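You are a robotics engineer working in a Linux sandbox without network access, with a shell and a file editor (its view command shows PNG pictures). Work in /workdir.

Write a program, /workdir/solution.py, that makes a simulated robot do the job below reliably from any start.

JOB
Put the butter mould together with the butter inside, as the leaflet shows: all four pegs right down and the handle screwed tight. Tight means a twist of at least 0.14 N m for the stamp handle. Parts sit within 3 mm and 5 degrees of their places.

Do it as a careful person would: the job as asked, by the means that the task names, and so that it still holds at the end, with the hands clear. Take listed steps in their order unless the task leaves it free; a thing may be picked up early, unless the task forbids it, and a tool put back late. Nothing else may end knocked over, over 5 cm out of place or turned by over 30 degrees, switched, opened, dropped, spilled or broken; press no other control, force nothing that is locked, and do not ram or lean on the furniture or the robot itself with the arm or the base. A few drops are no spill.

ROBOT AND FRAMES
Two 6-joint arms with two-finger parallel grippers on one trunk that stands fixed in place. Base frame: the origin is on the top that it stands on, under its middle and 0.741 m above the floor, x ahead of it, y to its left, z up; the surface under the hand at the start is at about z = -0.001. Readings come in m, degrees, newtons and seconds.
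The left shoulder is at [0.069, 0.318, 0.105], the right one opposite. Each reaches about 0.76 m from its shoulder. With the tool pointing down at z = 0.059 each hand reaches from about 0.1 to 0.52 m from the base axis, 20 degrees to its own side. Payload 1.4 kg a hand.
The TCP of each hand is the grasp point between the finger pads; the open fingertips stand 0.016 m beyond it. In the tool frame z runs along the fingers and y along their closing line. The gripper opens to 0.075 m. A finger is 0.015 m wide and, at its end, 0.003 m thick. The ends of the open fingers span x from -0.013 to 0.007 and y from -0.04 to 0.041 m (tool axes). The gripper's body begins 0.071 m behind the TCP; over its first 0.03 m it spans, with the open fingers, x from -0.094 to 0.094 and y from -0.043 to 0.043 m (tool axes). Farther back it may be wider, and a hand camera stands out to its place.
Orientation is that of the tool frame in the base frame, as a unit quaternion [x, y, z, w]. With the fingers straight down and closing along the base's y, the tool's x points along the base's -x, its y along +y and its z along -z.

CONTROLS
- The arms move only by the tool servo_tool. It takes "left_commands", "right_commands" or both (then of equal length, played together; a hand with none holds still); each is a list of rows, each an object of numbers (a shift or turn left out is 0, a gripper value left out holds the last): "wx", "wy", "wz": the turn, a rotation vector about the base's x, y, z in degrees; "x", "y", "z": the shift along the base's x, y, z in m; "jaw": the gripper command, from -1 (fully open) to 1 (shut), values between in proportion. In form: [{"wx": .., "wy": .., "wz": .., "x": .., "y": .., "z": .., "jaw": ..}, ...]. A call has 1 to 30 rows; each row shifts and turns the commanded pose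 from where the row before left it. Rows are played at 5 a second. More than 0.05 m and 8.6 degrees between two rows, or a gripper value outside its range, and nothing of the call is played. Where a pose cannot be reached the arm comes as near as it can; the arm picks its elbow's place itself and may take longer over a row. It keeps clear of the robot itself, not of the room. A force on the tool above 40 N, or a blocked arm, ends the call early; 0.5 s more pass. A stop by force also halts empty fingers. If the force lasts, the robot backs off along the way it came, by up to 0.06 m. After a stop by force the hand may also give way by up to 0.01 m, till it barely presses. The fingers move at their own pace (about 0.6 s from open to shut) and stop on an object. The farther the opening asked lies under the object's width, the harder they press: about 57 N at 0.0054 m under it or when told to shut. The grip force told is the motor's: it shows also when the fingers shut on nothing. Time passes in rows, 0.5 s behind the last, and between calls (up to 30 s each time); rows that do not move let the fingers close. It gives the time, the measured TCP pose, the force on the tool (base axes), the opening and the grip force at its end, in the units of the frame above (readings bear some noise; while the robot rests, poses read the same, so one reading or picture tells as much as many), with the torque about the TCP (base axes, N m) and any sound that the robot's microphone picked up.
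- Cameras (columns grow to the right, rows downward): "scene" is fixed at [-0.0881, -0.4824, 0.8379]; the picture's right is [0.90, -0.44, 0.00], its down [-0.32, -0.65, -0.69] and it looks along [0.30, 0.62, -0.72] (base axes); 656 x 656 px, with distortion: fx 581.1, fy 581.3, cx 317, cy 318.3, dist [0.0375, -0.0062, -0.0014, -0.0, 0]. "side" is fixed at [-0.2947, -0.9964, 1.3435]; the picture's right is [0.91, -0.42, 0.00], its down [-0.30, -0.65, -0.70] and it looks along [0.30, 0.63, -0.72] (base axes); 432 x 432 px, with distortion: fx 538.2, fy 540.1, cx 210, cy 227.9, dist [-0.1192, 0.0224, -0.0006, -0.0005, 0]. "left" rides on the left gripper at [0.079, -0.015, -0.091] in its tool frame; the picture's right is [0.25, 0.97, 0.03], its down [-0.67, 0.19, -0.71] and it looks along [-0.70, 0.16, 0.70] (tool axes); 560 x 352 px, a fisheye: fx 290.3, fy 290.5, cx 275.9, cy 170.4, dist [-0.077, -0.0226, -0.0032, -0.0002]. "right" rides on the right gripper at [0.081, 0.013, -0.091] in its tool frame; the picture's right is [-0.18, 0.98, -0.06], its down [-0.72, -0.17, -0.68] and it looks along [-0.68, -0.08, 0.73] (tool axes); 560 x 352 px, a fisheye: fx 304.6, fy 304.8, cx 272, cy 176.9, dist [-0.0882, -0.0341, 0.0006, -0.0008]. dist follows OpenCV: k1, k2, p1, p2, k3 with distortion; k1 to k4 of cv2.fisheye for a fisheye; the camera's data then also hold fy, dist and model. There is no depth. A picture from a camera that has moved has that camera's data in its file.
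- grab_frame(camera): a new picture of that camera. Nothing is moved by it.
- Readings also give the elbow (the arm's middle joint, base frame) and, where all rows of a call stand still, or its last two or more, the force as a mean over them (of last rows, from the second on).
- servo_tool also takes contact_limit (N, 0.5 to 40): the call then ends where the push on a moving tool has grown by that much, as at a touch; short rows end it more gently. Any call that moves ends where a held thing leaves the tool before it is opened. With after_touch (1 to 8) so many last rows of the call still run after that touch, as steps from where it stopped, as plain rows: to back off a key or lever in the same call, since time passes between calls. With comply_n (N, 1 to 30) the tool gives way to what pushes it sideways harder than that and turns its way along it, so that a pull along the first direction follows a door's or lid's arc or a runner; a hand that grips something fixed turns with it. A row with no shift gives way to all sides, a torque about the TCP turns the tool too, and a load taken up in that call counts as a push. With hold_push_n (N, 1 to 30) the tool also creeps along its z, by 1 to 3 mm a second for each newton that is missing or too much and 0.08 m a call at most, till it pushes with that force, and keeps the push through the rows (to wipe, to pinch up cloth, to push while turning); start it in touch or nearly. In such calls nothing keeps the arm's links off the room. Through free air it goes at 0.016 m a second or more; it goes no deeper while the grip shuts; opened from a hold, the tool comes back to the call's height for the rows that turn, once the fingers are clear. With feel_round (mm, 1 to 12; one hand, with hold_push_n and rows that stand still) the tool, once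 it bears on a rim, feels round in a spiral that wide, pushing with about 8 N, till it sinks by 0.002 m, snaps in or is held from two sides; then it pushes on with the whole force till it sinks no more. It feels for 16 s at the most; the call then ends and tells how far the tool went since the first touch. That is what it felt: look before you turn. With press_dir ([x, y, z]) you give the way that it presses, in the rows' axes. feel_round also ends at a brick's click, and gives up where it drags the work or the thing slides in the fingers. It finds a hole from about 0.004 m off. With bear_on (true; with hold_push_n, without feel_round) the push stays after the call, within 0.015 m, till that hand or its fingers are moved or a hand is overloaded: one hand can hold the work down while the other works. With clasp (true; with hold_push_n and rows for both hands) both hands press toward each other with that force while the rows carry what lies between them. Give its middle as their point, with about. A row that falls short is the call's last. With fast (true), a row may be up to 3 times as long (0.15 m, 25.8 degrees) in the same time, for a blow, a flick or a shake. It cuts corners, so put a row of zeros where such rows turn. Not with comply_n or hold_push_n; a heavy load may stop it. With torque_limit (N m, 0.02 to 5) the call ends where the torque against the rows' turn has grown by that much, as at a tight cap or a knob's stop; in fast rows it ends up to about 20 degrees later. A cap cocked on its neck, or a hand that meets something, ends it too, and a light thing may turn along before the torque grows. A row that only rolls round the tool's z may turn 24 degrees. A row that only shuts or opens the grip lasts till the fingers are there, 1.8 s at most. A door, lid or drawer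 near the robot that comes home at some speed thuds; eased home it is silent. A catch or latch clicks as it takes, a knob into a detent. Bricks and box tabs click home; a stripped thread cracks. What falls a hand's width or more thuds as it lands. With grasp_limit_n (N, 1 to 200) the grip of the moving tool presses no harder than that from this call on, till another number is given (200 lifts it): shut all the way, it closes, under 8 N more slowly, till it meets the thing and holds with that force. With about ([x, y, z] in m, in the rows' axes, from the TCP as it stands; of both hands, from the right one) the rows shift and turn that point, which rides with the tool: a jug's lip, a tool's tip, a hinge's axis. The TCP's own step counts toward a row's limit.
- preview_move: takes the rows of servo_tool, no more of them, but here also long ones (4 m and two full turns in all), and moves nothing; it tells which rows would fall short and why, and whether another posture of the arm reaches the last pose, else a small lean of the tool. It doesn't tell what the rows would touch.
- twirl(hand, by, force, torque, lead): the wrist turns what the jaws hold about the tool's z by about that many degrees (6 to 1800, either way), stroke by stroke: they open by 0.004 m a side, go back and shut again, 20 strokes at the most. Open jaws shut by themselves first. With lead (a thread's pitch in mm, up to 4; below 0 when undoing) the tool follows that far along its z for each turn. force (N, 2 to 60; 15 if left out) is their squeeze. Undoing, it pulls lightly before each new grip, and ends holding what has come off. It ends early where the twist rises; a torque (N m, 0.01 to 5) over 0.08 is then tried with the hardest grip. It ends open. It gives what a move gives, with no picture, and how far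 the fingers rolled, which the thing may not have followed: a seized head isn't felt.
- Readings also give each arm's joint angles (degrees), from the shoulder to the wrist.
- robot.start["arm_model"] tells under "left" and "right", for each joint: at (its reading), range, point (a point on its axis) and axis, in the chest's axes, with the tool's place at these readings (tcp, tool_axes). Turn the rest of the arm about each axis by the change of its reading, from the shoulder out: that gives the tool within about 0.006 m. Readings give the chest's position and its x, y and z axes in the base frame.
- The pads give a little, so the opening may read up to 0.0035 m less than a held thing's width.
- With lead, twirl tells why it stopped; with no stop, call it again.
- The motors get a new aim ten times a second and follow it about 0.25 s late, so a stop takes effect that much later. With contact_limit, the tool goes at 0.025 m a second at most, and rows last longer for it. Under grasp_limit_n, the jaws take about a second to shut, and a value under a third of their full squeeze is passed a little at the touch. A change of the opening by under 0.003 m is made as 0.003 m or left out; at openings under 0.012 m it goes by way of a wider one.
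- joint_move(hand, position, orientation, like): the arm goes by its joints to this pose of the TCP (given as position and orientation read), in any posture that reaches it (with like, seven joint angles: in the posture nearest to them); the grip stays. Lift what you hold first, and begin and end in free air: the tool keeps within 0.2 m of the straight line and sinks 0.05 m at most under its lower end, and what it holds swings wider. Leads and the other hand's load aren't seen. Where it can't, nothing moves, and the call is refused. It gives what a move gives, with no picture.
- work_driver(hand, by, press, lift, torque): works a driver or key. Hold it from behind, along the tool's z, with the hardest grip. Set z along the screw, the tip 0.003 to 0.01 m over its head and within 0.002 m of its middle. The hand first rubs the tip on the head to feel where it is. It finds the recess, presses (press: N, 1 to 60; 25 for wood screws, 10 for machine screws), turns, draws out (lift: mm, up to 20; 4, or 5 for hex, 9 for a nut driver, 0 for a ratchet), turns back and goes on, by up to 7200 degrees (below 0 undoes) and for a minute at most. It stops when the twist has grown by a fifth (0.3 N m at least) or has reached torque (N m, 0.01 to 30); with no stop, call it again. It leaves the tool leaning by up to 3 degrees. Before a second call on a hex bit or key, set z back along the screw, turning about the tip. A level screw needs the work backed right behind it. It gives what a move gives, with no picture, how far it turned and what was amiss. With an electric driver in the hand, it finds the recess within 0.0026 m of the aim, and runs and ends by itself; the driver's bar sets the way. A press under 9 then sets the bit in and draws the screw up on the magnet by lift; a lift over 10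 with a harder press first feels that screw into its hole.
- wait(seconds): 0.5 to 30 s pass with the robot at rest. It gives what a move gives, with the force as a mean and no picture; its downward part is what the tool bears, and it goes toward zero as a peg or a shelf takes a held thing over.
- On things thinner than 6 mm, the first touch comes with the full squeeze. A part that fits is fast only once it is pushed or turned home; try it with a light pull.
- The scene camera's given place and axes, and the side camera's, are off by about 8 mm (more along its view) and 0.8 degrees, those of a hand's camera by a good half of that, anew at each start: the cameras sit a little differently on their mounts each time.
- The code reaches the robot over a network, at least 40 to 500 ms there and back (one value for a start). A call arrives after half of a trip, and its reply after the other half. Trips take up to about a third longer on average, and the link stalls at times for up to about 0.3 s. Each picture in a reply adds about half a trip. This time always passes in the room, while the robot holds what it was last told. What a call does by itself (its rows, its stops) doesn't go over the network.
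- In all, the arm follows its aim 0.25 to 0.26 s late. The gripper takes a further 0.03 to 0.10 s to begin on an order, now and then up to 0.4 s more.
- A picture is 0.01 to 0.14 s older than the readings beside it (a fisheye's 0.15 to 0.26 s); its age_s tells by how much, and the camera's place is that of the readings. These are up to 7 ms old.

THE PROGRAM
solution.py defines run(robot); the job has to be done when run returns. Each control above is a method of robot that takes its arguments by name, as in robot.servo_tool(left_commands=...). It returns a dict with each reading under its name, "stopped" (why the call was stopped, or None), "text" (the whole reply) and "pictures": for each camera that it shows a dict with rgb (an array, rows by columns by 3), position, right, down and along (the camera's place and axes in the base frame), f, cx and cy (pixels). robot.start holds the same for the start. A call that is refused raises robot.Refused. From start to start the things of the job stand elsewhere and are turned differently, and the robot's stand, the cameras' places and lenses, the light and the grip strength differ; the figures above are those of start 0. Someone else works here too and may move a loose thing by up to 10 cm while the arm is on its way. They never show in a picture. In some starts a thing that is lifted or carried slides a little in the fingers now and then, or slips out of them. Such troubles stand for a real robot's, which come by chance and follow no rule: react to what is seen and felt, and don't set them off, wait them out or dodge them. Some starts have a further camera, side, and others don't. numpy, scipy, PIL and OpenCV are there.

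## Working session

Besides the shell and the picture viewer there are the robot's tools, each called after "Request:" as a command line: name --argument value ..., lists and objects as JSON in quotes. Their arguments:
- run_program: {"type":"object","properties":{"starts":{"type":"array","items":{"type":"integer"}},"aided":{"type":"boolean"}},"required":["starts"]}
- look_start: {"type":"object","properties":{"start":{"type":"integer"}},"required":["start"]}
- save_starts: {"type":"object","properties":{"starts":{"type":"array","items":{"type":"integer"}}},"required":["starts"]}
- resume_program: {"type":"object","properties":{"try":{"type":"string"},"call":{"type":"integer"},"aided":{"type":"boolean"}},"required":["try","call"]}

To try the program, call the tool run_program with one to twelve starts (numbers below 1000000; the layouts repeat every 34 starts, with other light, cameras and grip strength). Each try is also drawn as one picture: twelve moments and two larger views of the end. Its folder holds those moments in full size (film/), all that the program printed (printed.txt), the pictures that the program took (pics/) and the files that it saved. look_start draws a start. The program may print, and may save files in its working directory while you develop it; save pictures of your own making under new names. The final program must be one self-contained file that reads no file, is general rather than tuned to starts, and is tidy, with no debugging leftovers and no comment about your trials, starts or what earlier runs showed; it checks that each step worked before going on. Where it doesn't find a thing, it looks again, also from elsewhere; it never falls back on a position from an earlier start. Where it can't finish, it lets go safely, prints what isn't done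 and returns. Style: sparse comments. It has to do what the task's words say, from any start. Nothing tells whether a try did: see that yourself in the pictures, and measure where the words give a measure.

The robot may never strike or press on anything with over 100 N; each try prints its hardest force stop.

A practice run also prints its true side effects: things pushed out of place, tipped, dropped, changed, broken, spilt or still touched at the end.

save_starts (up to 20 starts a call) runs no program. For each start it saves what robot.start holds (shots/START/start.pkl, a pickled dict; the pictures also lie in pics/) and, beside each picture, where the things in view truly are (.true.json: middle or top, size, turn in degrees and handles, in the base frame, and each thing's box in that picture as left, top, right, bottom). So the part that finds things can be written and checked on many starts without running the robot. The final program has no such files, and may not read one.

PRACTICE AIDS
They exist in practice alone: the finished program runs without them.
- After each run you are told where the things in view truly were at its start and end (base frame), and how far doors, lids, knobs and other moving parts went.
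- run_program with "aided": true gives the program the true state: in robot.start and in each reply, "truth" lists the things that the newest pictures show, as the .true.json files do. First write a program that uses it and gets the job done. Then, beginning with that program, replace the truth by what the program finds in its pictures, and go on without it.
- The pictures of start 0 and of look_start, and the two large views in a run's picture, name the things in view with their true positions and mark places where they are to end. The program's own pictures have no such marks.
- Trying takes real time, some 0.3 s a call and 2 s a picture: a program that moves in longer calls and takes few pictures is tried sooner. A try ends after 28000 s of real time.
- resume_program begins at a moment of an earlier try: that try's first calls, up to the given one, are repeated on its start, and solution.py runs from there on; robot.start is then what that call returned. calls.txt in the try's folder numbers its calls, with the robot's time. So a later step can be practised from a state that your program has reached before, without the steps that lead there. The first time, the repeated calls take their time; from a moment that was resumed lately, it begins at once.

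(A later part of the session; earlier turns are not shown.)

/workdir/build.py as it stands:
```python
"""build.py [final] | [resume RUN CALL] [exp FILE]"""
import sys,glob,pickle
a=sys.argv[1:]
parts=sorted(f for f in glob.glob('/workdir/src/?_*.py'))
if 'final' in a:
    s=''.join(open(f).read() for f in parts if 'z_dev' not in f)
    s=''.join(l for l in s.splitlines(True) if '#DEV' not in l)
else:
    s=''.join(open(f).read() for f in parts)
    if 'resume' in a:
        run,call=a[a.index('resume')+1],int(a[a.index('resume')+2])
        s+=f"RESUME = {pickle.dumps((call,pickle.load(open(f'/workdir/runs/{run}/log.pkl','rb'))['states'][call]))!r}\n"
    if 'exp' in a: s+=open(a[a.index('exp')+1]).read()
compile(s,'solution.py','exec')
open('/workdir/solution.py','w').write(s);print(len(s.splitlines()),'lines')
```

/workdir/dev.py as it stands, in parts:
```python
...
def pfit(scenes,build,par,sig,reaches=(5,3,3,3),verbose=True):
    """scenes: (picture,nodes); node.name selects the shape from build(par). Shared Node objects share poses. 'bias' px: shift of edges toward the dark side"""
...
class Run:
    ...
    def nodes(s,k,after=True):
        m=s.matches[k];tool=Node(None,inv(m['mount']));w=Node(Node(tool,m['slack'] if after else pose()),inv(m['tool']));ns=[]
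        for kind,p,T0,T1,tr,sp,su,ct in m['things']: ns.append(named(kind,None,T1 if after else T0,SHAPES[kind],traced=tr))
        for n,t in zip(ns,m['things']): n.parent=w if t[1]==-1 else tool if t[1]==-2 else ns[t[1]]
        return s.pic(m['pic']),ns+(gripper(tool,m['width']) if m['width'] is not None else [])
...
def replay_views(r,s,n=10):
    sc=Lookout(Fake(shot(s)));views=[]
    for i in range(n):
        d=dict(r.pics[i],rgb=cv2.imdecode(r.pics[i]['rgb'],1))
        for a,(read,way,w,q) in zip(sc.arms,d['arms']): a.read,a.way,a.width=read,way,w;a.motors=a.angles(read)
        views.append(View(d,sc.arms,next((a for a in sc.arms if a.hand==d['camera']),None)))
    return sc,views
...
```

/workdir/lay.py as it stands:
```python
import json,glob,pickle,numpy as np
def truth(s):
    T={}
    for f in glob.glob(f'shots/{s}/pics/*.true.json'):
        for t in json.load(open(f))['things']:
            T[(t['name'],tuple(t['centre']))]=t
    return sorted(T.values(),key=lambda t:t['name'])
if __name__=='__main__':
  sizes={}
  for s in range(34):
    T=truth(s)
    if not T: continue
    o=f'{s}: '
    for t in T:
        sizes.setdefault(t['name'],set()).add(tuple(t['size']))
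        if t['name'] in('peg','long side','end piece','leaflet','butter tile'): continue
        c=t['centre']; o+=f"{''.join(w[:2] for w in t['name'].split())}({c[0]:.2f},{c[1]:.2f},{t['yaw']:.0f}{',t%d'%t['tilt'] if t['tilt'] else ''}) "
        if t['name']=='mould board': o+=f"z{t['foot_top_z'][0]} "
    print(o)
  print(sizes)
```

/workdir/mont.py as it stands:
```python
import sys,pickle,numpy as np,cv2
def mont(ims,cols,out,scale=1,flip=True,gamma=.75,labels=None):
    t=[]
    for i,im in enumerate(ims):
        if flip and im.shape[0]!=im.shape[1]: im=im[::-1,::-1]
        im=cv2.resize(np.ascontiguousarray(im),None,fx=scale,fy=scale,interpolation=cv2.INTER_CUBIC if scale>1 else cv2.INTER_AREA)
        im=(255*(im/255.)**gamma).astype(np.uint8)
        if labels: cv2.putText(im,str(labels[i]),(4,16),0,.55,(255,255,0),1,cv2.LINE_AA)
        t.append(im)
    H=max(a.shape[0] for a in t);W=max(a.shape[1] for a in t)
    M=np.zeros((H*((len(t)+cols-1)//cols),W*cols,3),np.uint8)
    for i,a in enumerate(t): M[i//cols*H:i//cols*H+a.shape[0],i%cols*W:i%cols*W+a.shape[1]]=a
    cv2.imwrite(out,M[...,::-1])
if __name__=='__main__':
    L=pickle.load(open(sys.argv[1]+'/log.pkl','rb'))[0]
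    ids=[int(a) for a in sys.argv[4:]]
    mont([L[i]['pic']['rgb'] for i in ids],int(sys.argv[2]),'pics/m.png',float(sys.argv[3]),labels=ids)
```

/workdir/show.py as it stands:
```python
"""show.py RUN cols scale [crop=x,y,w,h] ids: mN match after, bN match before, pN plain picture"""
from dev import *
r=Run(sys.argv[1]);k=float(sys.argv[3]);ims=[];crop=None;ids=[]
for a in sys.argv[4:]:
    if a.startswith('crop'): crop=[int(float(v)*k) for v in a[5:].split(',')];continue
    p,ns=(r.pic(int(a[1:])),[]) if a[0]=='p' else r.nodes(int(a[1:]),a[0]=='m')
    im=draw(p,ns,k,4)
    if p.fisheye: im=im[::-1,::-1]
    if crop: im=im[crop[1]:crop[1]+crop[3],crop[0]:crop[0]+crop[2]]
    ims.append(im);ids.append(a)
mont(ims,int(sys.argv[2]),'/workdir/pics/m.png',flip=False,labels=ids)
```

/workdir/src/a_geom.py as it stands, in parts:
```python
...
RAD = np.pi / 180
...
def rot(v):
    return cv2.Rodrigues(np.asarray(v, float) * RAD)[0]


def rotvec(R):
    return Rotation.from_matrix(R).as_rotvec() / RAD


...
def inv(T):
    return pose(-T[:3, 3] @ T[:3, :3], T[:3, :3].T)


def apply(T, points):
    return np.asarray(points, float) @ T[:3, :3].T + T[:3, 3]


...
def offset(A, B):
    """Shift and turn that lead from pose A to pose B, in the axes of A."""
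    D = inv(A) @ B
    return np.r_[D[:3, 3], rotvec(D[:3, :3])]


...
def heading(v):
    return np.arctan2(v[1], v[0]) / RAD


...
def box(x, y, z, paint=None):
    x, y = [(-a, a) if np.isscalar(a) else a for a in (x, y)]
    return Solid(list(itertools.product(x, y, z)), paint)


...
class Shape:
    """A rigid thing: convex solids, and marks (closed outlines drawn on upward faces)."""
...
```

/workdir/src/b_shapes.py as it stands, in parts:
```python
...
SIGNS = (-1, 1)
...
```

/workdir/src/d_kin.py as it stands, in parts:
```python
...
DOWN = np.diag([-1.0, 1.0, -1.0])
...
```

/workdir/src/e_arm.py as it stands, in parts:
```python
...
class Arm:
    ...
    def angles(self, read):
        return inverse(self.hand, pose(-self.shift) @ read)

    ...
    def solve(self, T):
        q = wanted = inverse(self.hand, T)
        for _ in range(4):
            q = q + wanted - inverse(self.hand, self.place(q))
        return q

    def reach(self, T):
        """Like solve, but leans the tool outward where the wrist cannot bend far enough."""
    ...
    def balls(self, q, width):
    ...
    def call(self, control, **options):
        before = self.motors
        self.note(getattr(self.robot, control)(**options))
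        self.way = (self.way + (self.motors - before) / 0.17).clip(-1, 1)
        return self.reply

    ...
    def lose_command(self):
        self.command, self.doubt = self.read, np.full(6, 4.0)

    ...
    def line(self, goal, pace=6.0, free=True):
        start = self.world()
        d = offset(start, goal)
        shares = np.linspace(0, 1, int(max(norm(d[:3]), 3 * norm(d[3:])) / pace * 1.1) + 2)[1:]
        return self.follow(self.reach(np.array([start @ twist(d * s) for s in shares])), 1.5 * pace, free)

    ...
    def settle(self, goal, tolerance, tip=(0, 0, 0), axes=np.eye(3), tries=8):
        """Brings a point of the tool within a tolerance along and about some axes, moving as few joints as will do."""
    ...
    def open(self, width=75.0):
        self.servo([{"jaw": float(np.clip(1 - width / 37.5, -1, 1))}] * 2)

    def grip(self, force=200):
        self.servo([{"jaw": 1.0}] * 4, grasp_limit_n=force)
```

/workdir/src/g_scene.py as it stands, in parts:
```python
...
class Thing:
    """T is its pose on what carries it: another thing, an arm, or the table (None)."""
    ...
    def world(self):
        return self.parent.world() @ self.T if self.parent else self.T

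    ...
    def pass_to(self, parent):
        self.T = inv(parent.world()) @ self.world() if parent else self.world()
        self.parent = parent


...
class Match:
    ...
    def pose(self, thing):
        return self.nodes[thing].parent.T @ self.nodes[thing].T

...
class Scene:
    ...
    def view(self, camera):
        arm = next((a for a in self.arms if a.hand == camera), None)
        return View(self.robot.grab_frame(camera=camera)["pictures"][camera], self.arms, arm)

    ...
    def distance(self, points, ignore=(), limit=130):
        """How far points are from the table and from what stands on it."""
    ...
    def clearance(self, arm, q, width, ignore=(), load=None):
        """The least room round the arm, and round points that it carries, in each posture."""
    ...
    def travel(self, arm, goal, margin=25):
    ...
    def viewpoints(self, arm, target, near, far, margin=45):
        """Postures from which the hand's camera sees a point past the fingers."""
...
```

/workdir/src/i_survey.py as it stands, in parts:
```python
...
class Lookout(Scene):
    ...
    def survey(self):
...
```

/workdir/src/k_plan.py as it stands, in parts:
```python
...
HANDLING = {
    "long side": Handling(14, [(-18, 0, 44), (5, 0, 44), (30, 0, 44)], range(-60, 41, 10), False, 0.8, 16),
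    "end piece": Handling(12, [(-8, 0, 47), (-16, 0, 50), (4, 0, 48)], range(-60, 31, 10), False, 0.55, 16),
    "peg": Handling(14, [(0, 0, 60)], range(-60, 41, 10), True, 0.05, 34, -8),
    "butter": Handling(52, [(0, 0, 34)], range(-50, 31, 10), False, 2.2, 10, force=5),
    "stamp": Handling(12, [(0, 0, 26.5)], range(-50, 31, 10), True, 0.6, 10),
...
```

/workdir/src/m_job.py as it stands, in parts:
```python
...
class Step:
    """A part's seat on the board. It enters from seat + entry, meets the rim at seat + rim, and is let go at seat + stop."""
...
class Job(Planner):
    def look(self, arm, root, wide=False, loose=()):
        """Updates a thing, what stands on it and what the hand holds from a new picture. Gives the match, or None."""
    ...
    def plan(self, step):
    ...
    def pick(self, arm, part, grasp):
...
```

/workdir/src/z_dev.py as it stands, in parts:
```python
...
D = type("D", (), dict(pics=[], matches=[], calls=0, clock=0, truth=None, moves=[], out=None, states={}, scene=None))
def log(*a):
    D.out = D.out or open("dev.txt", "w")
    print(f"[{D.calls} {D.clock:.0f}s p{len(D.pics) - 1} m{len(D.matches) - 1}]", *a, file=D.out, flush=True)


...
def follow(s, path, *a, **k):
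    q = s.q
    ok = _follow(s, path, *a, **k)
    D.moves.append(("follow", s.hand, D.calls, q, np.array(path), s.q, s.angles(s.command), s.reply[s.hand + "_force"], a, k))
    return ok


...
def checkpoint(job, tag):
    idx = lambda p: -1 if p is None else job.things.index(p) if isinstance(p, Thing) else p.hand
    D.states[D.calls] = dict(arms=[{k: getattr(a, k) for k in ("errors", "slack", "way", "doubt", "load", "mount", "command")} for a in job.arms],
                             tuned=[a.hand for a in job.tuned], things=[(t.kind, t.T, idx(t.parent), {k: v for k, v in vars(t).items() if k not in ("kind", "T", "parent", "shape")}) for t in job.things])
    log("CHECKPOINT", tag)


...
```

```bash
cd /workdir && cat > e1.py <<'E'

def tr(tag):
    T={t['name']:t for t in D.truth or []}
    log(tag,*[(n[-6:],T[n]['centre'],T[n]['yaw'],T[n]['tilt']) for n in ('stamp handle','butter stamp','mould board') if n in T])

def experiment(robot):
    job=Job(robot);job.survey();board=job.board
    stamp=next(t for t in job.things if t.kind=='stamp')
    step=Step("handle",pose(stamp.T[:3,3]+Z*14.7),Z,17,(.5,.5,1.2,1.5,1.5,10),10)
    for _ in range(4):
        arm,part,grasp,goal=job.plan(step)
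        log("PLAN", part.kind, arm.hand, "tilt %.0f" % (np.arcsin(grasp[2, 0]) / RAD))
        if job.pick(arm,part,grasp): break
    checkpoint(job,'held')
    tool=lambda out: board.T@pose(Z*out)@goal@inv(part.T)
    def off():
        T = inv(board.T) @ part.world()
        return np.r_[T[:3, 3] - goal[:3, 3], rotvec(T[:3, :3] @ goal[:3, :3].T)]
    job.travel(arm,arm.reach(tool(45)));job.look(arm,board,True);tr('hover')
    arm.line(tool(23));job.look(arm,board)
    arm.settle(tool(20),step.tolerance,part.T[:3,3]);job.look(arm,board);tr('entry');log(off())
    arm.settle(tool(20),step.tolerance,part.T[:3,3])
    for z in (15,11,7,3):
        arm.line(tool(z),2,False);log('down',z,off(),arm.reply[arm.hand+'_force']);job.look(arm,board);tr('down');log(off())
    arm.step(np.zeros(6));arm.open(50);part.pass_to(board);arm.held,arm.load=None,0
    job.look(arm,board);tr('released')
    arm.line(pose(Z*50)@arm.world());job.look(arm,board,False,{part:(2,2,2,2,2,2)});tr('clear');log(off())
    checkpoint(job,'placed')
    how=HANDLING['handle']
    tools=np.array([pose(apply(part.world(),Z*36),rot(Z*a)@DOWN)@pose(-6*Z) for a in range(0,360,10)])
    q=arm.solve(tools);g=tools[abs(q[:,5]).argmin()]
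    job.travel(arm,arm.reach(pose(Z*35)@g));job.look(arm,board,True);g[:3,3]=apply(part.world(),Z*42)
    arm.line(g);arm.settle(g,(.5,.5,1.5,1,1,10));job.look(arm,board);tr('over');log(offset(arm.world(),g),arm.q)
    checkpoint(job,'over')
    for by in (90,-90,180,360,360):
        r=arm.call('twirl',hand=arm.hand,by=by,force=15,torque=.2,lead=2.0);arm.lose_command()
        job.view(arm.hand);tr('twirled %d'%by);log(offset(arm.world(),g),arm.q,arm.width,r[arm.hand+'_force'],r[arm.hand+'_torque'])
E
tail -3 runs/011_start23/dev.txt | cut -c1-100; python3 build.py resume 011_start23 674 exp e1.py; tail -2 runs/011_start23/calls.txt | cut -c1-200
```

```text
[674 1160s p144 m261] RESULT stamp [ 0.2 -0.2  0.7  1.3 -0.1  0.1]
[674 1160s p144 m261] CHECKPOINT handle
[674 1160s p144 m261] END cpu 104
1471 lines
673 1160.4 s servo_tool
674 1160.5 s grab_frame
```

Request:
resume_program --try "011_start23" --call 674 --aided true

```text
start 23: the program ran to its end; ended at 1337 s after 57 calls; force stops 0; side effects: bm handle is still touched; picture: runs/012_start23/film.png
truly, at the start (base frame, m): mould board middle [0.299, 0.183, 0.006], turned -86.0 degrees; long side middle [0.268, 0.472, 0.033], turned 83.0 degrees; long side middle [0.32, 0.465, 0.033], turned 83.0 degrees; end piece middle [0.165, 0.485, 0.033], turned 83.0 degrees; end piece middle [0.217, 0.478, 0.033], turned 83.0 degrees; peg middle [0.245, -0.002, 0.031], turned -95.0 degrees; peg middle [0.235, -0.046, 0.031], turned 178.0 degrees; peg middle [0.224, -0.091, 0.031], turned 78.0 degrees; peg middle [0.214, -0.136, 0.031], turned 148.0 degrees; butter block middle [0.13, 0.068, 0.013], turned 108.0 degrees; butter stamp middle [0.454, 0.024, 0.007], turned -102.0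 degrees; stamp handle middle [0.533, 0.214, 0.007], turned -45.0 degrees; butter tile middle [0.386, -0.117, -0.005], turned -110.0 degrees; slotted holder middle [0.243, 0.475, 0.002], turned -97.0 degrees; peg holder middle [0.229, -0.069, 0.009], turned -103.0 degrees; leaflet middle [0.702, 0.155, 0.124], turned -99.0 degrees
truly, at the end (base frame, m): mould board middle [0.299, 0.182, 0.006], turned -86.0 degrees; long side middle [0.263, 0.18, 0.043], turned -86.0 degrees; long side middle [0.336, 0.188, 0.043], turned -86.0 degrees; end piece middle [0.296, 0.247, 0.043], turned 4.0 degrees; end piece middle [0.305, 0.118, 0.044], turned 4.0 degrees; peg middle [0.33, 0.263, 0.059], turned 168.0 degrees; peg middle [0.14, 0.202, -0.002], turned -69.0 degrees; peg middle [0.236, 0.046, 0.023], turned 44.0 degrees; peg middle [0.42, 0.048, -0.002], turned 178.0 degrees; butter block middle [0.299, 0.181, 0.043], turned 95.0 degrees; butter stamp middle [0.301, 0.177, 0.081], turned -86.0 degrees; stamp handle middle [0.301, 0.177, 0.116], turned 24.0 degrees; peg holder middle [0.23, -0.069, 0.009], turned -103.0 degrees; slotted holder middle [0.243, 0.475, 0.002], turned -97.0 degrees; butter tile middle [0.386, -0.117, -0.005], turned -110.0 degrees; leaflet middle [0.702, 0.155, 0.124], turned -99.0 degrees
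```

```bash
cd /workdir && cut -c1-330 runs/012_start23/dev.txt | grep -v "\] look" | sed "s/(' board'.*//"; python3 show.py 012_start23 4 1.6 crop=140,20,280,300 m1 m2 m4 m8 m10 m12 p13 p17
```

```text
[675 0s p0 m-1] PLAN handle left tilt 40
[683 1176s p2 m1] grasp miss [-0.4  0.5 -0.9  0.3 -0.1 -0.2]
[684 1177s p2 m1] gripped 31.9 50.7 [-0.1  0.1 -1.1  0.4  0.1 -0.2]
[685 1180s p2 m1] lifted 31.9 [13.1 -0.2 13.7  0.6 -0.3 -0.4] [-0.7, 1.4, -2.1]
[685 1180s p2 m1] CHECKPOINT held
[689 1194s p3 m2] hover ('handle', [0.298, 0.179, 0.144], -162.0, 1) (' stamp', [0.299, 0.182, 0.081], -85.0, 0) 
[700 1208s p5 m4] entry ('handle', [0.301, 0.182, 0.125], -161.0, 3) (' stamp', [0.299, 0.182, 0.081], -85.0, 0) 
[700 1208s p5 m4] [-0.9 -0.7 20.2  0.6  1.   0. ]
[702 1212s p5 m4] down 15 [ 0.5 -0.4 15.1  0.2  0.2  0. ] [0.3, 0.4, 2.8]
[703 1212s p6 m5] down ('handle', [0.301, 0.183, 0.12], -162.0, 3) (' stamp', [0.301, 0.184, 0.081], -86.0, 0) 
[703 1212s p6 m5] [ 0.3 -0.5 15.7 -0.1 -0.   0. ]
[704 1214s p6 m5] down 11 [ 0.5 -0.4 12.6 -0.1  0.1 -0. ] [-0.1, -0.6, 4.6]
[705 1214s p7 m6] down ('handle', [0.3, 0.183, 0.117], -162.0, 1) (' stamp', [0.301, 0.183, 0.082], -86.0, 1) 
[705 1214s p7 m6] [ 0.7  0.3 12.7 -0.8  0.   0. ]
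[706 1216s p7 m6] down 7 [ 1.2 -1.3 12.  -0.5 -0.2 -0.1] [-1.0, -1.6, 6.5]
[707 1216s p8 m7] down ('handle', [0.302, 0.183, 0.117], -162.0, 0) (' stamp', [0.302, 0.183, 0.081], -86.0, 0) 
[707 1216s p8 m7] [ 1.1 -0.8 11.9 -0.8 -0.1 -0.1]
[708 1218s p8 m7] down 3 [ 1.5 -2.3 11.7 -1.3 -0.4 -0.2] [-3.5, -2.4, 8.4]
[709 1218s p9 m8] down ('handle', [0.303, 0.184, 0.117], -162.0, 0) (' stamp', [0.303, 0.184, 0.081], -86.0, 0) 
[709 1218s p9 m8] [ 1.6 -1.6 12.  -1.7 -0.6 -0.1]
[712 1221s p10 m9] released ('handle', [0.303, 0.184, 0.117], -162.0, 0) (' stamp', [0.303, 0.184, 0.081], -86.0, 0) 
[714 1224s p11 m10] clear ('handle', [0.303, 0.184, 0.117], -162.0, 0) (' stamp', [0.303, 0.184, 0.081], -86.0, 0) 
[714 1224s p11 m10] [ 0.9 -1.8 15.2 -1.9 -0.4 -0.2]
[714 1224s p11 m10] CHECKPOINT placed
[721 1237s p13 m12] over ('handle', [0.303, 0.184, 0.117], -162.0, 0) (' stamp', [0.303, 0.184, 0.081], -86.0, 0) 
[721 1237s p13 m12] [-0.1  0.1  0.7 -0.2 -0.2  0.9] [-25.7   9.    2.2 -11.6  -0.8  -2.1]
[721 1237s p13 m12] CHECKPOINT over
[722 1246s p13 m12] SAYS twirl ['fingers rolled: 90.0', 'strokes: 2'] None
[723 1246s p14 m12] twirled 90 ('handle', [0.3, 0.185, 0.117], 110.0, 0) (' stamp', [0.3, 0.185, 0.081], -89.0, 0) 
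[723 1246s p14 m12] [ -4.1  -0.7  -0.3  -0.6  -0.8 -87.7] [-33.8   0.6  11.4 -11.7  -0.7 -82.8] 50.4 [2.3, -0.4, 2.5] [0.0, 0.05, 0.03]
[724 1254s p14 m12] SAYS twirl ['fingers rolled: -90.0', 'strokes: 2'] None
[725 1254s p15 m12] twirled -90 ('handle', [0.299, 0.184, 0.117], -163.0, 0) (' stamp', [0.299, 0.184, 0.081], -84.0, 0) 
[725 1254s p15 m12] [-4.   3.3 -0.6  0.3 -0.8  0.3] [-26.6   8.6   3.  -11.4  -0.2  -1.8] 50.4 [-2.1, -0.1, -0.2] [0.06, 0.06, -0.05]
[726 1281s p15 m12] SAYS twirl ['fingers rolled: 180.0', 'strokes: 4'] None
[727 1281s p16 m12] twirled 180 ('handle', [0.3, 0.182, 0.116], 30.0, 0) (' stamp', [0.3, 0.182, 0.081], -88.0, 0) 
[727 1281s p16 m12] [  0.1  -3.9  -1.8  -0.4  -1.7 -80.9] [-34.6   2.9   9.6 -11.7  -0.1 -75.2] 49.6 [3.3, -1.6, 1.5] [0.04, 0.04, 0.07]
[728 1311s p16 m12] SAYS twirl ['fingers rolled: 12.0', 'strokes: 3', 'stopped: the arm has no room for the strokes'] the arm has no room for the strokes
[729 1311s p17 m12] twirled 360 ('handle', [0.301, 0.18, 0.116], 23.0, 0) (' stamp', [0.301, 0.18, 0.081], -88.0, 0) 
[729 1311s p17 m12] [   1.1   -4.3   -6.9   -0.9   -1.7 -123.3] [ -34.7   -4.1   17.5  -12.6   -0.  -117.6] 33.0 [3.1, -1.6, 1.1] [-0.02, 0.02, 0.05]
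[730 1337s p17 m12] SAYS twirl ['fingers rolled: 3.0', 'strokes: 3', 'stopped: the arm has no room for the strokes'] the arm has no room for the strokes
[731 1337s p18 m12] twirled 360 ('handle', [0.301, 0.177, 0.116], 25.0, 0) (' stamp', [0.301, 0.177, 0.081], -86.0, 0) 
[731 1337s p18 m12] [   4.1   -7.9  -14.3   -2.4   -2.9 -124.1] [ -35.7   -2.6   17.7  -12.8    0.1 -117.4] 32.5 [4.3, -1.5, 1.6] [-0.08, 0.03, 0.07]
[731 1337s p18 m12] END cpu 4
```

View /workdir/pics/m.png

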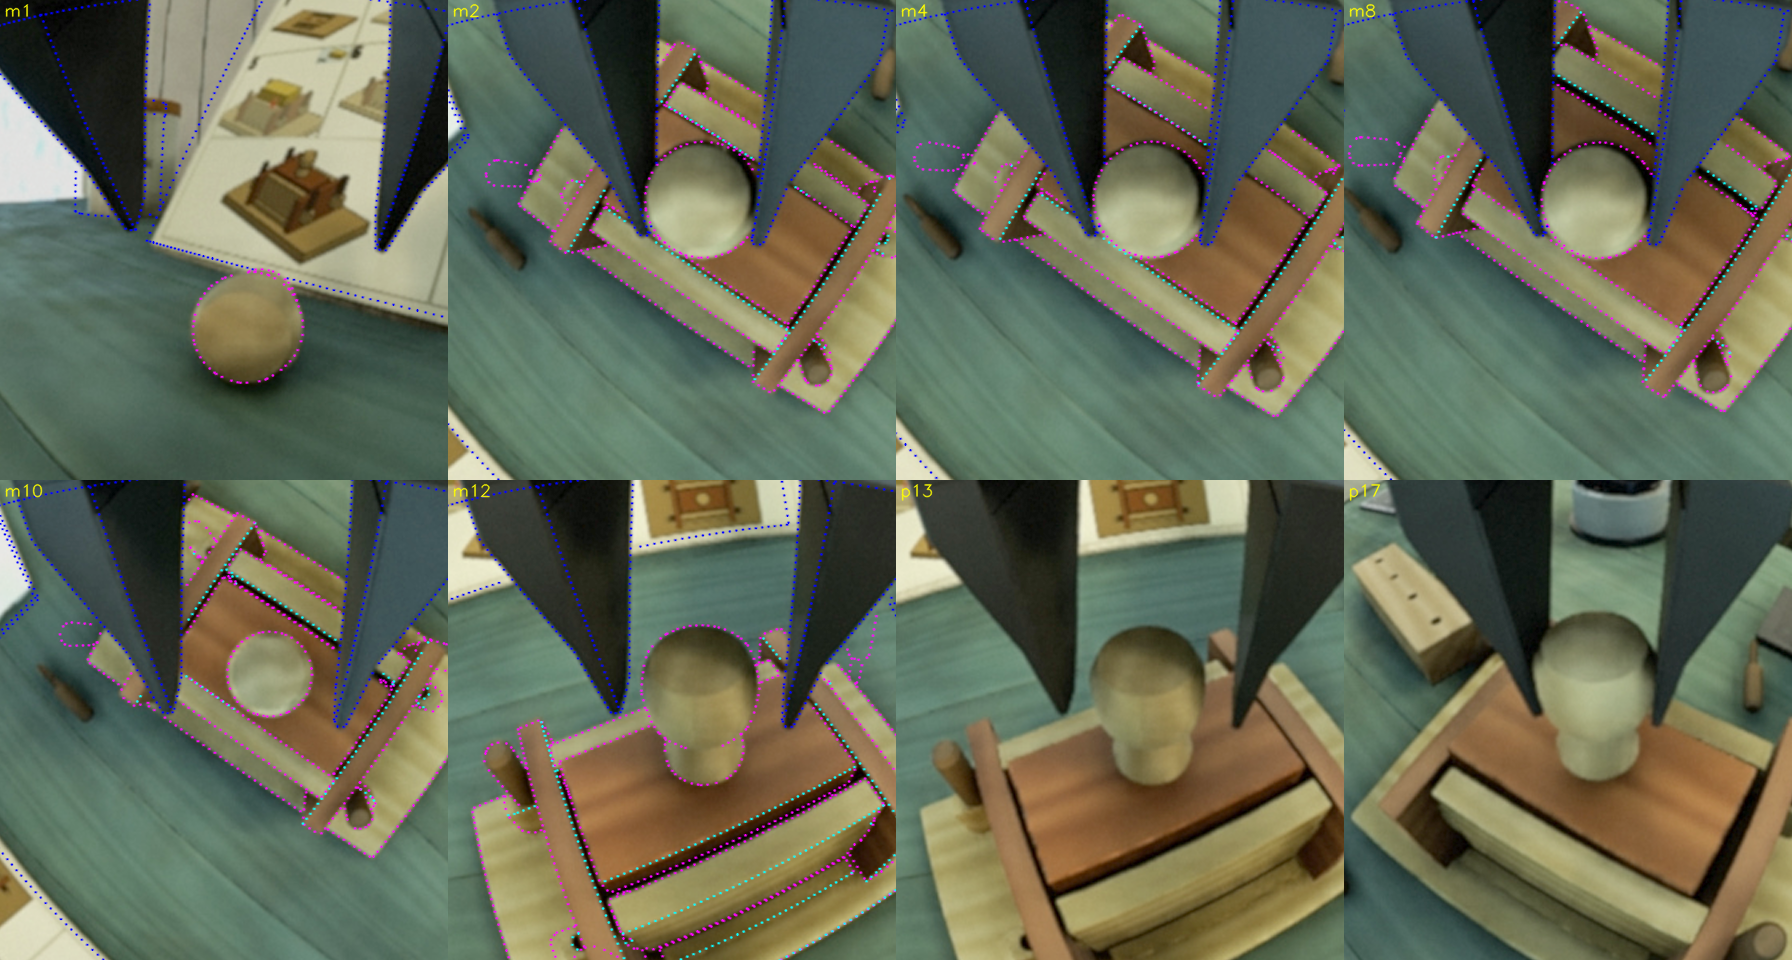

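```bash
cd /workdir && cat > e2.py <<'E'

def tr(tag):
    T={t['name']:t for t in D.truth or []}
    return tag+str([(T[n]['centre'],T[n]['yaw'],T[n]['tilt']) for n in ('stamp handle','butter stamp') if n in T])

def experiment(robot):
    job=Job(robot);job.survey();board=job.board;arm=job.arms[0]
    part=next(t for t in job.things if t.kind=='handle')
    centre=apply(part.world(),Z*42);R0=arm.world()[:3,:3];a0=heading(-R0[:,0])
    centre[2]=140
    def arc(a,b):
        return arm.reach(np.array([pose(centre,rot(Z*(a0+k))@DOWN) for k in np.linspace(a,b,int(abs(a-b)/6)+2)[1:]]))
    arm.open(46);arm.follow(arc(0,100),35);n=0
    for stroke in range(14):
        arm.grip(8)
        for a in (100,0):
            arm.follow(arc(a,a-100),35,False)
            job.view(arm.hand);log(tr(''),arm.world()[:3,3]-centre,'w%.1f'%arm.width,arm.reply['left_force'],arm.reply['left_torque'][2],(arm.angles(arm.command)-arm.motors)[5].round(2))
        n+=arm.reply['left_torque'][2]>.15
        arm.open(46)
        if n==2: break
        arm.follow(arc(-100,100),35);centre[2]-=1.0
    arm.follow(arc(-100,30),35)
    checkpoint(job,'snug')
    arm.grip(40)
    for k in range(10):
        arm.line(pose(centre,rot(Z*(a0+29-k))@DOWN),6,False)
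        job.view(arm.hand);log(tr('tight'),arm.q[5].round(1),'w%.1f'%arm.width,arm.reply['left_force'],arm.reply['left_torque'][2],(arm.angles(arm.command)-arm.motors)[5].round(2))
    arm.open()
E
python3 build.py resume 012_start23 721 exp e2.py
```

```text
1463 lines
```

Request:
resume_program --try "012_start23" --call 721 --aided true

```text
start 23: the program ran to its end; ended at 1557 s after 136 calls; force stops 0; side effects: none; picture: runs/013_start23/film.png
truly, at the start (base frame, m): mould board middle [0.299, 0.183, 0.006], turned -86.0 degrees; long side middle [0.268, 0.472, 0.033], turned 83.0 degrees; long side middle [0.32, 0.465, 0.033], turned 83.0 degrees; end piece middle [0.165, 0.485, 0.033], turned 83.0 degrees; end piece middle [0.217, 0.478, 0.033], turned 83.0 degrees; peg middle [0.245, -0.002, 0.031], turned -95.0 degrees; peg middle [0.235, -0.046, 0.031], turned 178.0 degrees; peg middle [0.224, -0.091, 0.031], turned 78.0 degrees; peg middle [0.214, -0.136, 0.031], turned 148.0 degrees; butter block middle [0.13, 0.068, 0.013], turned 108.0 degrees; butter stamp middle [0.454, 0.024, 0.007], turned -102.0 degrees; stamp handle middle [0.533, 0.214, 0.007], turned -45.0 degrees; butter tile middle [0.386, -0.117, -0.005], turned -110.0 degrees; slotted holder middle [0.243, 0.475, 0.002], turned -97.0 degrees; peg holder middle [0.229, -0.069, 0.009], turned -103.0 degrees; leaflet middle [0.702, 0.155, 0.124], turned -99.0 degrees
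truly, at the end (base frame, m): mould board middle [0.3, 0.182, 0.006], turned -86.0 degrees; long side middle [0.263, 0.18, 0.043], turned -86.0 degrees; long side middle [0.336, 0.189, 0.044], turned -86.0 degrees; end piece middle [0.296, 0.249, 0.043], turned 3.0 degrees; end piece middle [0.304, 0.119, 0.043], turned 4.0 degrees; peg middle [0.332, 0.264, 0.06], turned 167.0 degrees; peg middle [0.14, 0.202, -0.002], turned -69.0 degrees; peg middle [0.235, 0.046, 0.022], turned 44.0 degrees; peg middle [0.42, 0.048, -0.002], turned 178.0 degrees; butter block middle [0.299, 0.181, 0.043], turned 95.0 degrees; butter stamp middle [0.3, 0.186, 0.081], turned -89.0 degrees; stamp handle middle [0.3, 0.186, 0.107], turned -165.0 degrees; peg holder middle [0.23, -0.069, 0.009], turned -103.0 degrees; slotted holder middle [0.243, 0.475, 0.002], turned -97.0 degrees; butter tile middle [0.386, -0.117, -0.005], turned -110.0 degrees; leaflet middle [0.702, 0.155, 0.124], turned -99.0 degrees
```

```bash
cd /workdir; cut -c1-220 runs/013_start23/dev.txt | sed 's/^\[[^]]*\]//; s/0\.\([0-9][0-9][0-9]\)/\1/g'
```

```text
 [([299, 185, 117], 99.0, 1), ([299, 185, 082], -88.0, 0)] [-0.1 -0.4  0.8] w32.8 [-3.5, 2.2, 0.2] 0.07 -1.29
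 [([301, 185, 116], -1.0, 0), ([0.3, 185, 082], -88.0, 0)] [-1.  -1.1  0.3] w32.8 [2.5, -1.6, 0.8] 0.04 -1.68
 [([0.3, 185, 116], -101.0, 1), ([0.3, 184, 082], -89.0, 1)] [ 0.6 -0.7  0.6] w32.5 [-3.0, 2.8, -0.3] 0.06 -1.32
 [([0.3, 186, 115], 159.0, 0), ([0.3, 186, 081], -89.0, 0)] [-1.1  0.2  0.5] w32.5 [2.6, -0.9, 2.2] 0.07 -1.5
 [([0.3, 185, 115], 60.0, 0), ([299, 185, 081], -89.0, 0)] [ 0.1 -0.   0.5] w33.6 [-2.3, 1.4, -0.9] 0.06 -1.06
 [([0.3, 186, 114], -40.0, 0), ([0.3, 186, 081], -89.0, 0)] [-1.2  0.4  0.4] w33.6 [2.0, -1.9, 1.9] 0.07 -1.22
 [([299, 186, 114], -139.0, 0), ([299, 185, 081], -89.0, 0)] [0.2 0.2 0.1] w32.8 [-3.1, 1.7, -0.4] 0.05 -1.33
 [([299, 187, 113], 121.0, 0), ([299, 187, 081], -89.0, 0)] [-1.8  0.6  0.3] w32.8 [1.5, -0.8, 2.8] 0.08 -1.63
 [([299, 187, 113], 21.0, 0), ([299, 187, 081], -89.0, 0)] [-0.2  1.6 -1.6] w32.5 [-3.3, 1.2, -0.1] 0.11 -1.1
 [([0.3, 186, 113], -79.0, 0), ([0.3, 186, 082], -88.0, 0)] [-0.5  0.9 -1. ] w32.5 [2.4, -0.6, 0.4] 0.06 -1.51
 [([299, 186, 112], -178.0, 0), ([299, 186, 081], -89.0, 0)] [ 0.7  1.2 -1.4] w32.8 [-4.1, 1.6, -0.2] 0.07 -1.14
 [([302, 187, 112], 82.0, 0), ([302, 187, 082], -87.0, 0)] [ 0.6  1.  -1.1] w32.8 [3.0, -2.0, 1.4] 0.09 -1.01
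 [([0.3, 187, 111], -17.0, 0), ([0.3, 187, 081], -89.0, 0)] [ 0.9  2.3 -1.2] w32.8 [-2.8, 2.4, -0.1] 0.07 -0.76
 [([301, 188, 111], -117.0, 1), ([0.3, 188, 082], -89.0, 1)] [-0.   1.9 -0.9] w32.8 [3.2, -1.0, 2.2] 0.12 -1.09
 [([0.3, 188, 0.11], 145.0, 1), ([0.3, 187, 082], -89.0, 1)] [ 1.1  2.6 -1.4] w32.8 [-3.2, 2.5, 0.0] 0.05 -0.5
 [([302, 187, 0.11], 45.0, 1), ([302, 187, 082], -87.0, 1)] [ 1.1  1.2 -1.5] w32.8 [2.5, -1.7, 2.0] 0.06 -0.82
 [([0.3, 188, 109], -55.0, 0), ([0.3, 188, 081], -89.0, 0)] [ 1.5  2.9 -2.1] w32.8 [-4.2, 1.4, -0.1] 0.05 -0.61
 [([301, 188, 109], -155.0, 1), ([301, 188, 082], -88.0, 1)] [ 0.3  2.5 -1.7] w32.8 [2.7, -1.1, 2.6] 0.06 -0.87
 [([0.3, 188, 108], 107.0, 1), ([0.3, 188, 082], -89.0, 1)] [ 2.2  2.8 -1.9] w32.2 [-2.7, 1.9, 0.8] 0.1 -0.29
 [([302, 188, 108], 7.0, 1), ([301, 188, 082], -88.0, 1)] [ 0.7  2.1 -1.8] w32.2 [2.1, 0.0, 2.9] 0.08 -0.91
 [([0.3, 188, 108], -91.0, 1), ([0.3, 187, 082], -89.0, 1)] [ 1.8  2.1 -1.8] w33.3 [-3.9, 1.3, 0.3] 0.1 -0.39
 [([301, 188, 107], -153.0, 1), ([0.3, 188, 082], -89.0, 1)] [-0.2  1.8 -2.2] w33.0 [2.7, -1.7, 2.2] 0.11 -1.66
 [([0.3, 188, 107], -165.0, 0), ([0.3, 188, 081], -89.0, 0)] [ 2.6  2.2 -3.4] w32.5 [-4.7, 2.6, 0.2] 0.09 -0.4
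 SAYS servo_tool ['stopped in row 18 (left hand): the held thing left the tool; the commanded pose is now the measured one'] stopped in row 18 (left hand): the held thing left the tool; the commanded p
 [([314, 194, 113], -161.0, 17), ([306, 192, 089], -85.0, 17)] [ 0.2 -6.9 -2.5] w0.0 [-1.1, -0.4, -0.2] 0.01 0.0
 [([302, 183, 109], -165.0, 3), ([301, 184, 084], -89.0, 3)] [-6.   2.9  0.5] w32.5 [-3.3, 2.7, -2.1] 0.13 -1.57
 [([0.3, 183, 107], -165.0, 0), ([0.3, 183, 082], -89.0, 0)] [ 0.3 -1.7 -0.7] w32.8 [2.2, -0.4, 1.2] 0.2 -2.41
 [([0.3, 184, 107], -165.0, 0), ([0.3, 184, 081], -89.0, 0)] [-1.2 -0.5 -0.3] w32.5 [-3.4, 2.4, 0.7] 0.17 -1.59
 [([0.3, 184, 107], -165.0, 0), ([0.3, 184, 081], -89.0, 0)] [ 0.2 -1.3 -0.3] w32.8 [2.6, -1.7, 2.4] 0.18 -2.67
 CHECKPOINT snug
 tight[([0.3, 186, 107], -165.0, 0), ([0.3, 186, 081], -89.0, 0)] 23.5 w31.9 [3.7, -0.1, 1.9] 0.07 -1.16
 tight[([0.3, 186, 107], -165.0, 0), ([0.3, 186, 081], -89.0, 0)] 23.0 w31.9 [2.6, -0.7, 2.0] 0.23 -1.48
 tight[([0.3, 186, 107], -165.0, 0), ([0.3, 186, 081], -89.0, 0)] 22.9 w31.9 [3.2, -1.6, 1.5] 0.33 -2.27
 tight[([0.3, 186, 107], -165.0, 0), ([0.3, 186, 081], -89.0, 0)] 22.5 w31.9 [2.6, 0.2, 1.8] 0.38 -2.67
 tight[([0.3, 186, 107], -165.0, 0), ([0.3, 186, 081], -89.0, 0)] 21.7 w31.6 [1.1, 0.8, -0.2] 0.42 -2.79
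 tight[([0.3, 186, 107], -165.0, 0), ([0.3, 186, 081], -89.0, 0)] 21.3 w31.9 [1.4, 1.1, 1.1] 0.47 -3.2
 tight[([0.3, 186, 107], -165.0, 0), ([0.3, 186, 081], -89.0, 0)] 21.0 w31.9 [-0.9, 2.1, 0.5] 0.59 -3.79
 tight[([0.3, 186, 107], -165.0, 0), ([0.3, 186, 081], -89.0, 0)] 20.3 w31.9 [-1.8, 2.1, -0.4] 0.61 -4.01
 tight[([0.3, 186, 107], -165.0, 0), ([0.3, 186, 082], -89.0, 0)] 19.7 w31.9 [-3.9, 2.8, -3.7] 0.64 -4.25
 tight[([0.3, 185, 107], -165.0, 0), ([0.3, 186, 082], -89.0, 0)] 18.9 w31.9 [-4.9, 1.9, -1.1] 0.65 -4.28
 END cpu 1
```

```bash
cd /workdir
cat > t23.py <<'E'
from dev import *
r=Run('011_start0');sc,views=replay_views(r,0,10)
m=r.matches[31];sc.things=[Thing(t[0],t[3]) for t in m['things']];sc.board=sc.things[0]
arm=sc.arms[0];print(arm.q,sc.arms[1].q)
for a in ((260,420,70),(300,650,60),(260,420,40)):
    q=sc.viewpoints(arm,sc.board.centre(),*a);print(len(q))
c,rad=arm.balls(q[:1],75);print((sc.distance(c)-rad)[0,-12:])
print(sc.clearance(arm,arm.q[None],75))
r=Run('011_start23');S=[]
for k in (33,35,37,39,138,139,143,146,151,154,159,162,163):
    pic,ns=r.nodes(k);ns[0].parent.parent.spread=np.array([3,3,3,1,1,1.]);ns[0].parent.parent.prior=ns[0].parent.parent.T
    for n in ns[1:]: n.traced=False;n.margin=2
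    S.append((pic,[ns[0].parent.parent]+ns))
def build(p): return {'board':Shape([box(p['a'],p['b'],(p['z0'],17.6)),box(p['c'],p['d'],(17.6,p['z1']))]+[box(p['e'],(s*p['f'],s*p['g']),(17.6,p['z2'])) for s in SIGNS])}
pfit(S,build,dict(a=129.6,b=74.6,z0=0,c=54.6,d=28.5,z1=27.5,e=50,f=44.9,g=53.9,z2=28.9),dict(a=.05))
E
python3 t23.py
```

```text
[ 66.   -24.63  -0.68  -7.25  -1.2   -0.78] [-64.19 -24.65  -0.92  -5.65  -0.99  -1.  ]
19
0
37
[110.  84.  82.  88.  88.  80.  78.  88.  94.  90.  57.  -3.]
[78.]
reach 5 n 3728 share 0.72 rms 0.43 bias 0.16
reach 3 n 3699 share 0.70 rms 0.37 bias 0.87
reach 3 n 3742 share 0.70 rms 0.37 bias 0.30
reach 3 n 3743 share 0.70 rms 0.37 bias 0.65
a=129.60(0.05), b=74.39(0.10), z0=3.05(0.53), c=54.73(0.12), d=28.27(0.10), z1=27.85(0.25), e=49.92(0.17), f=45.08(0.11), g=53.52(0.11), z2=29.22(0.23)
```

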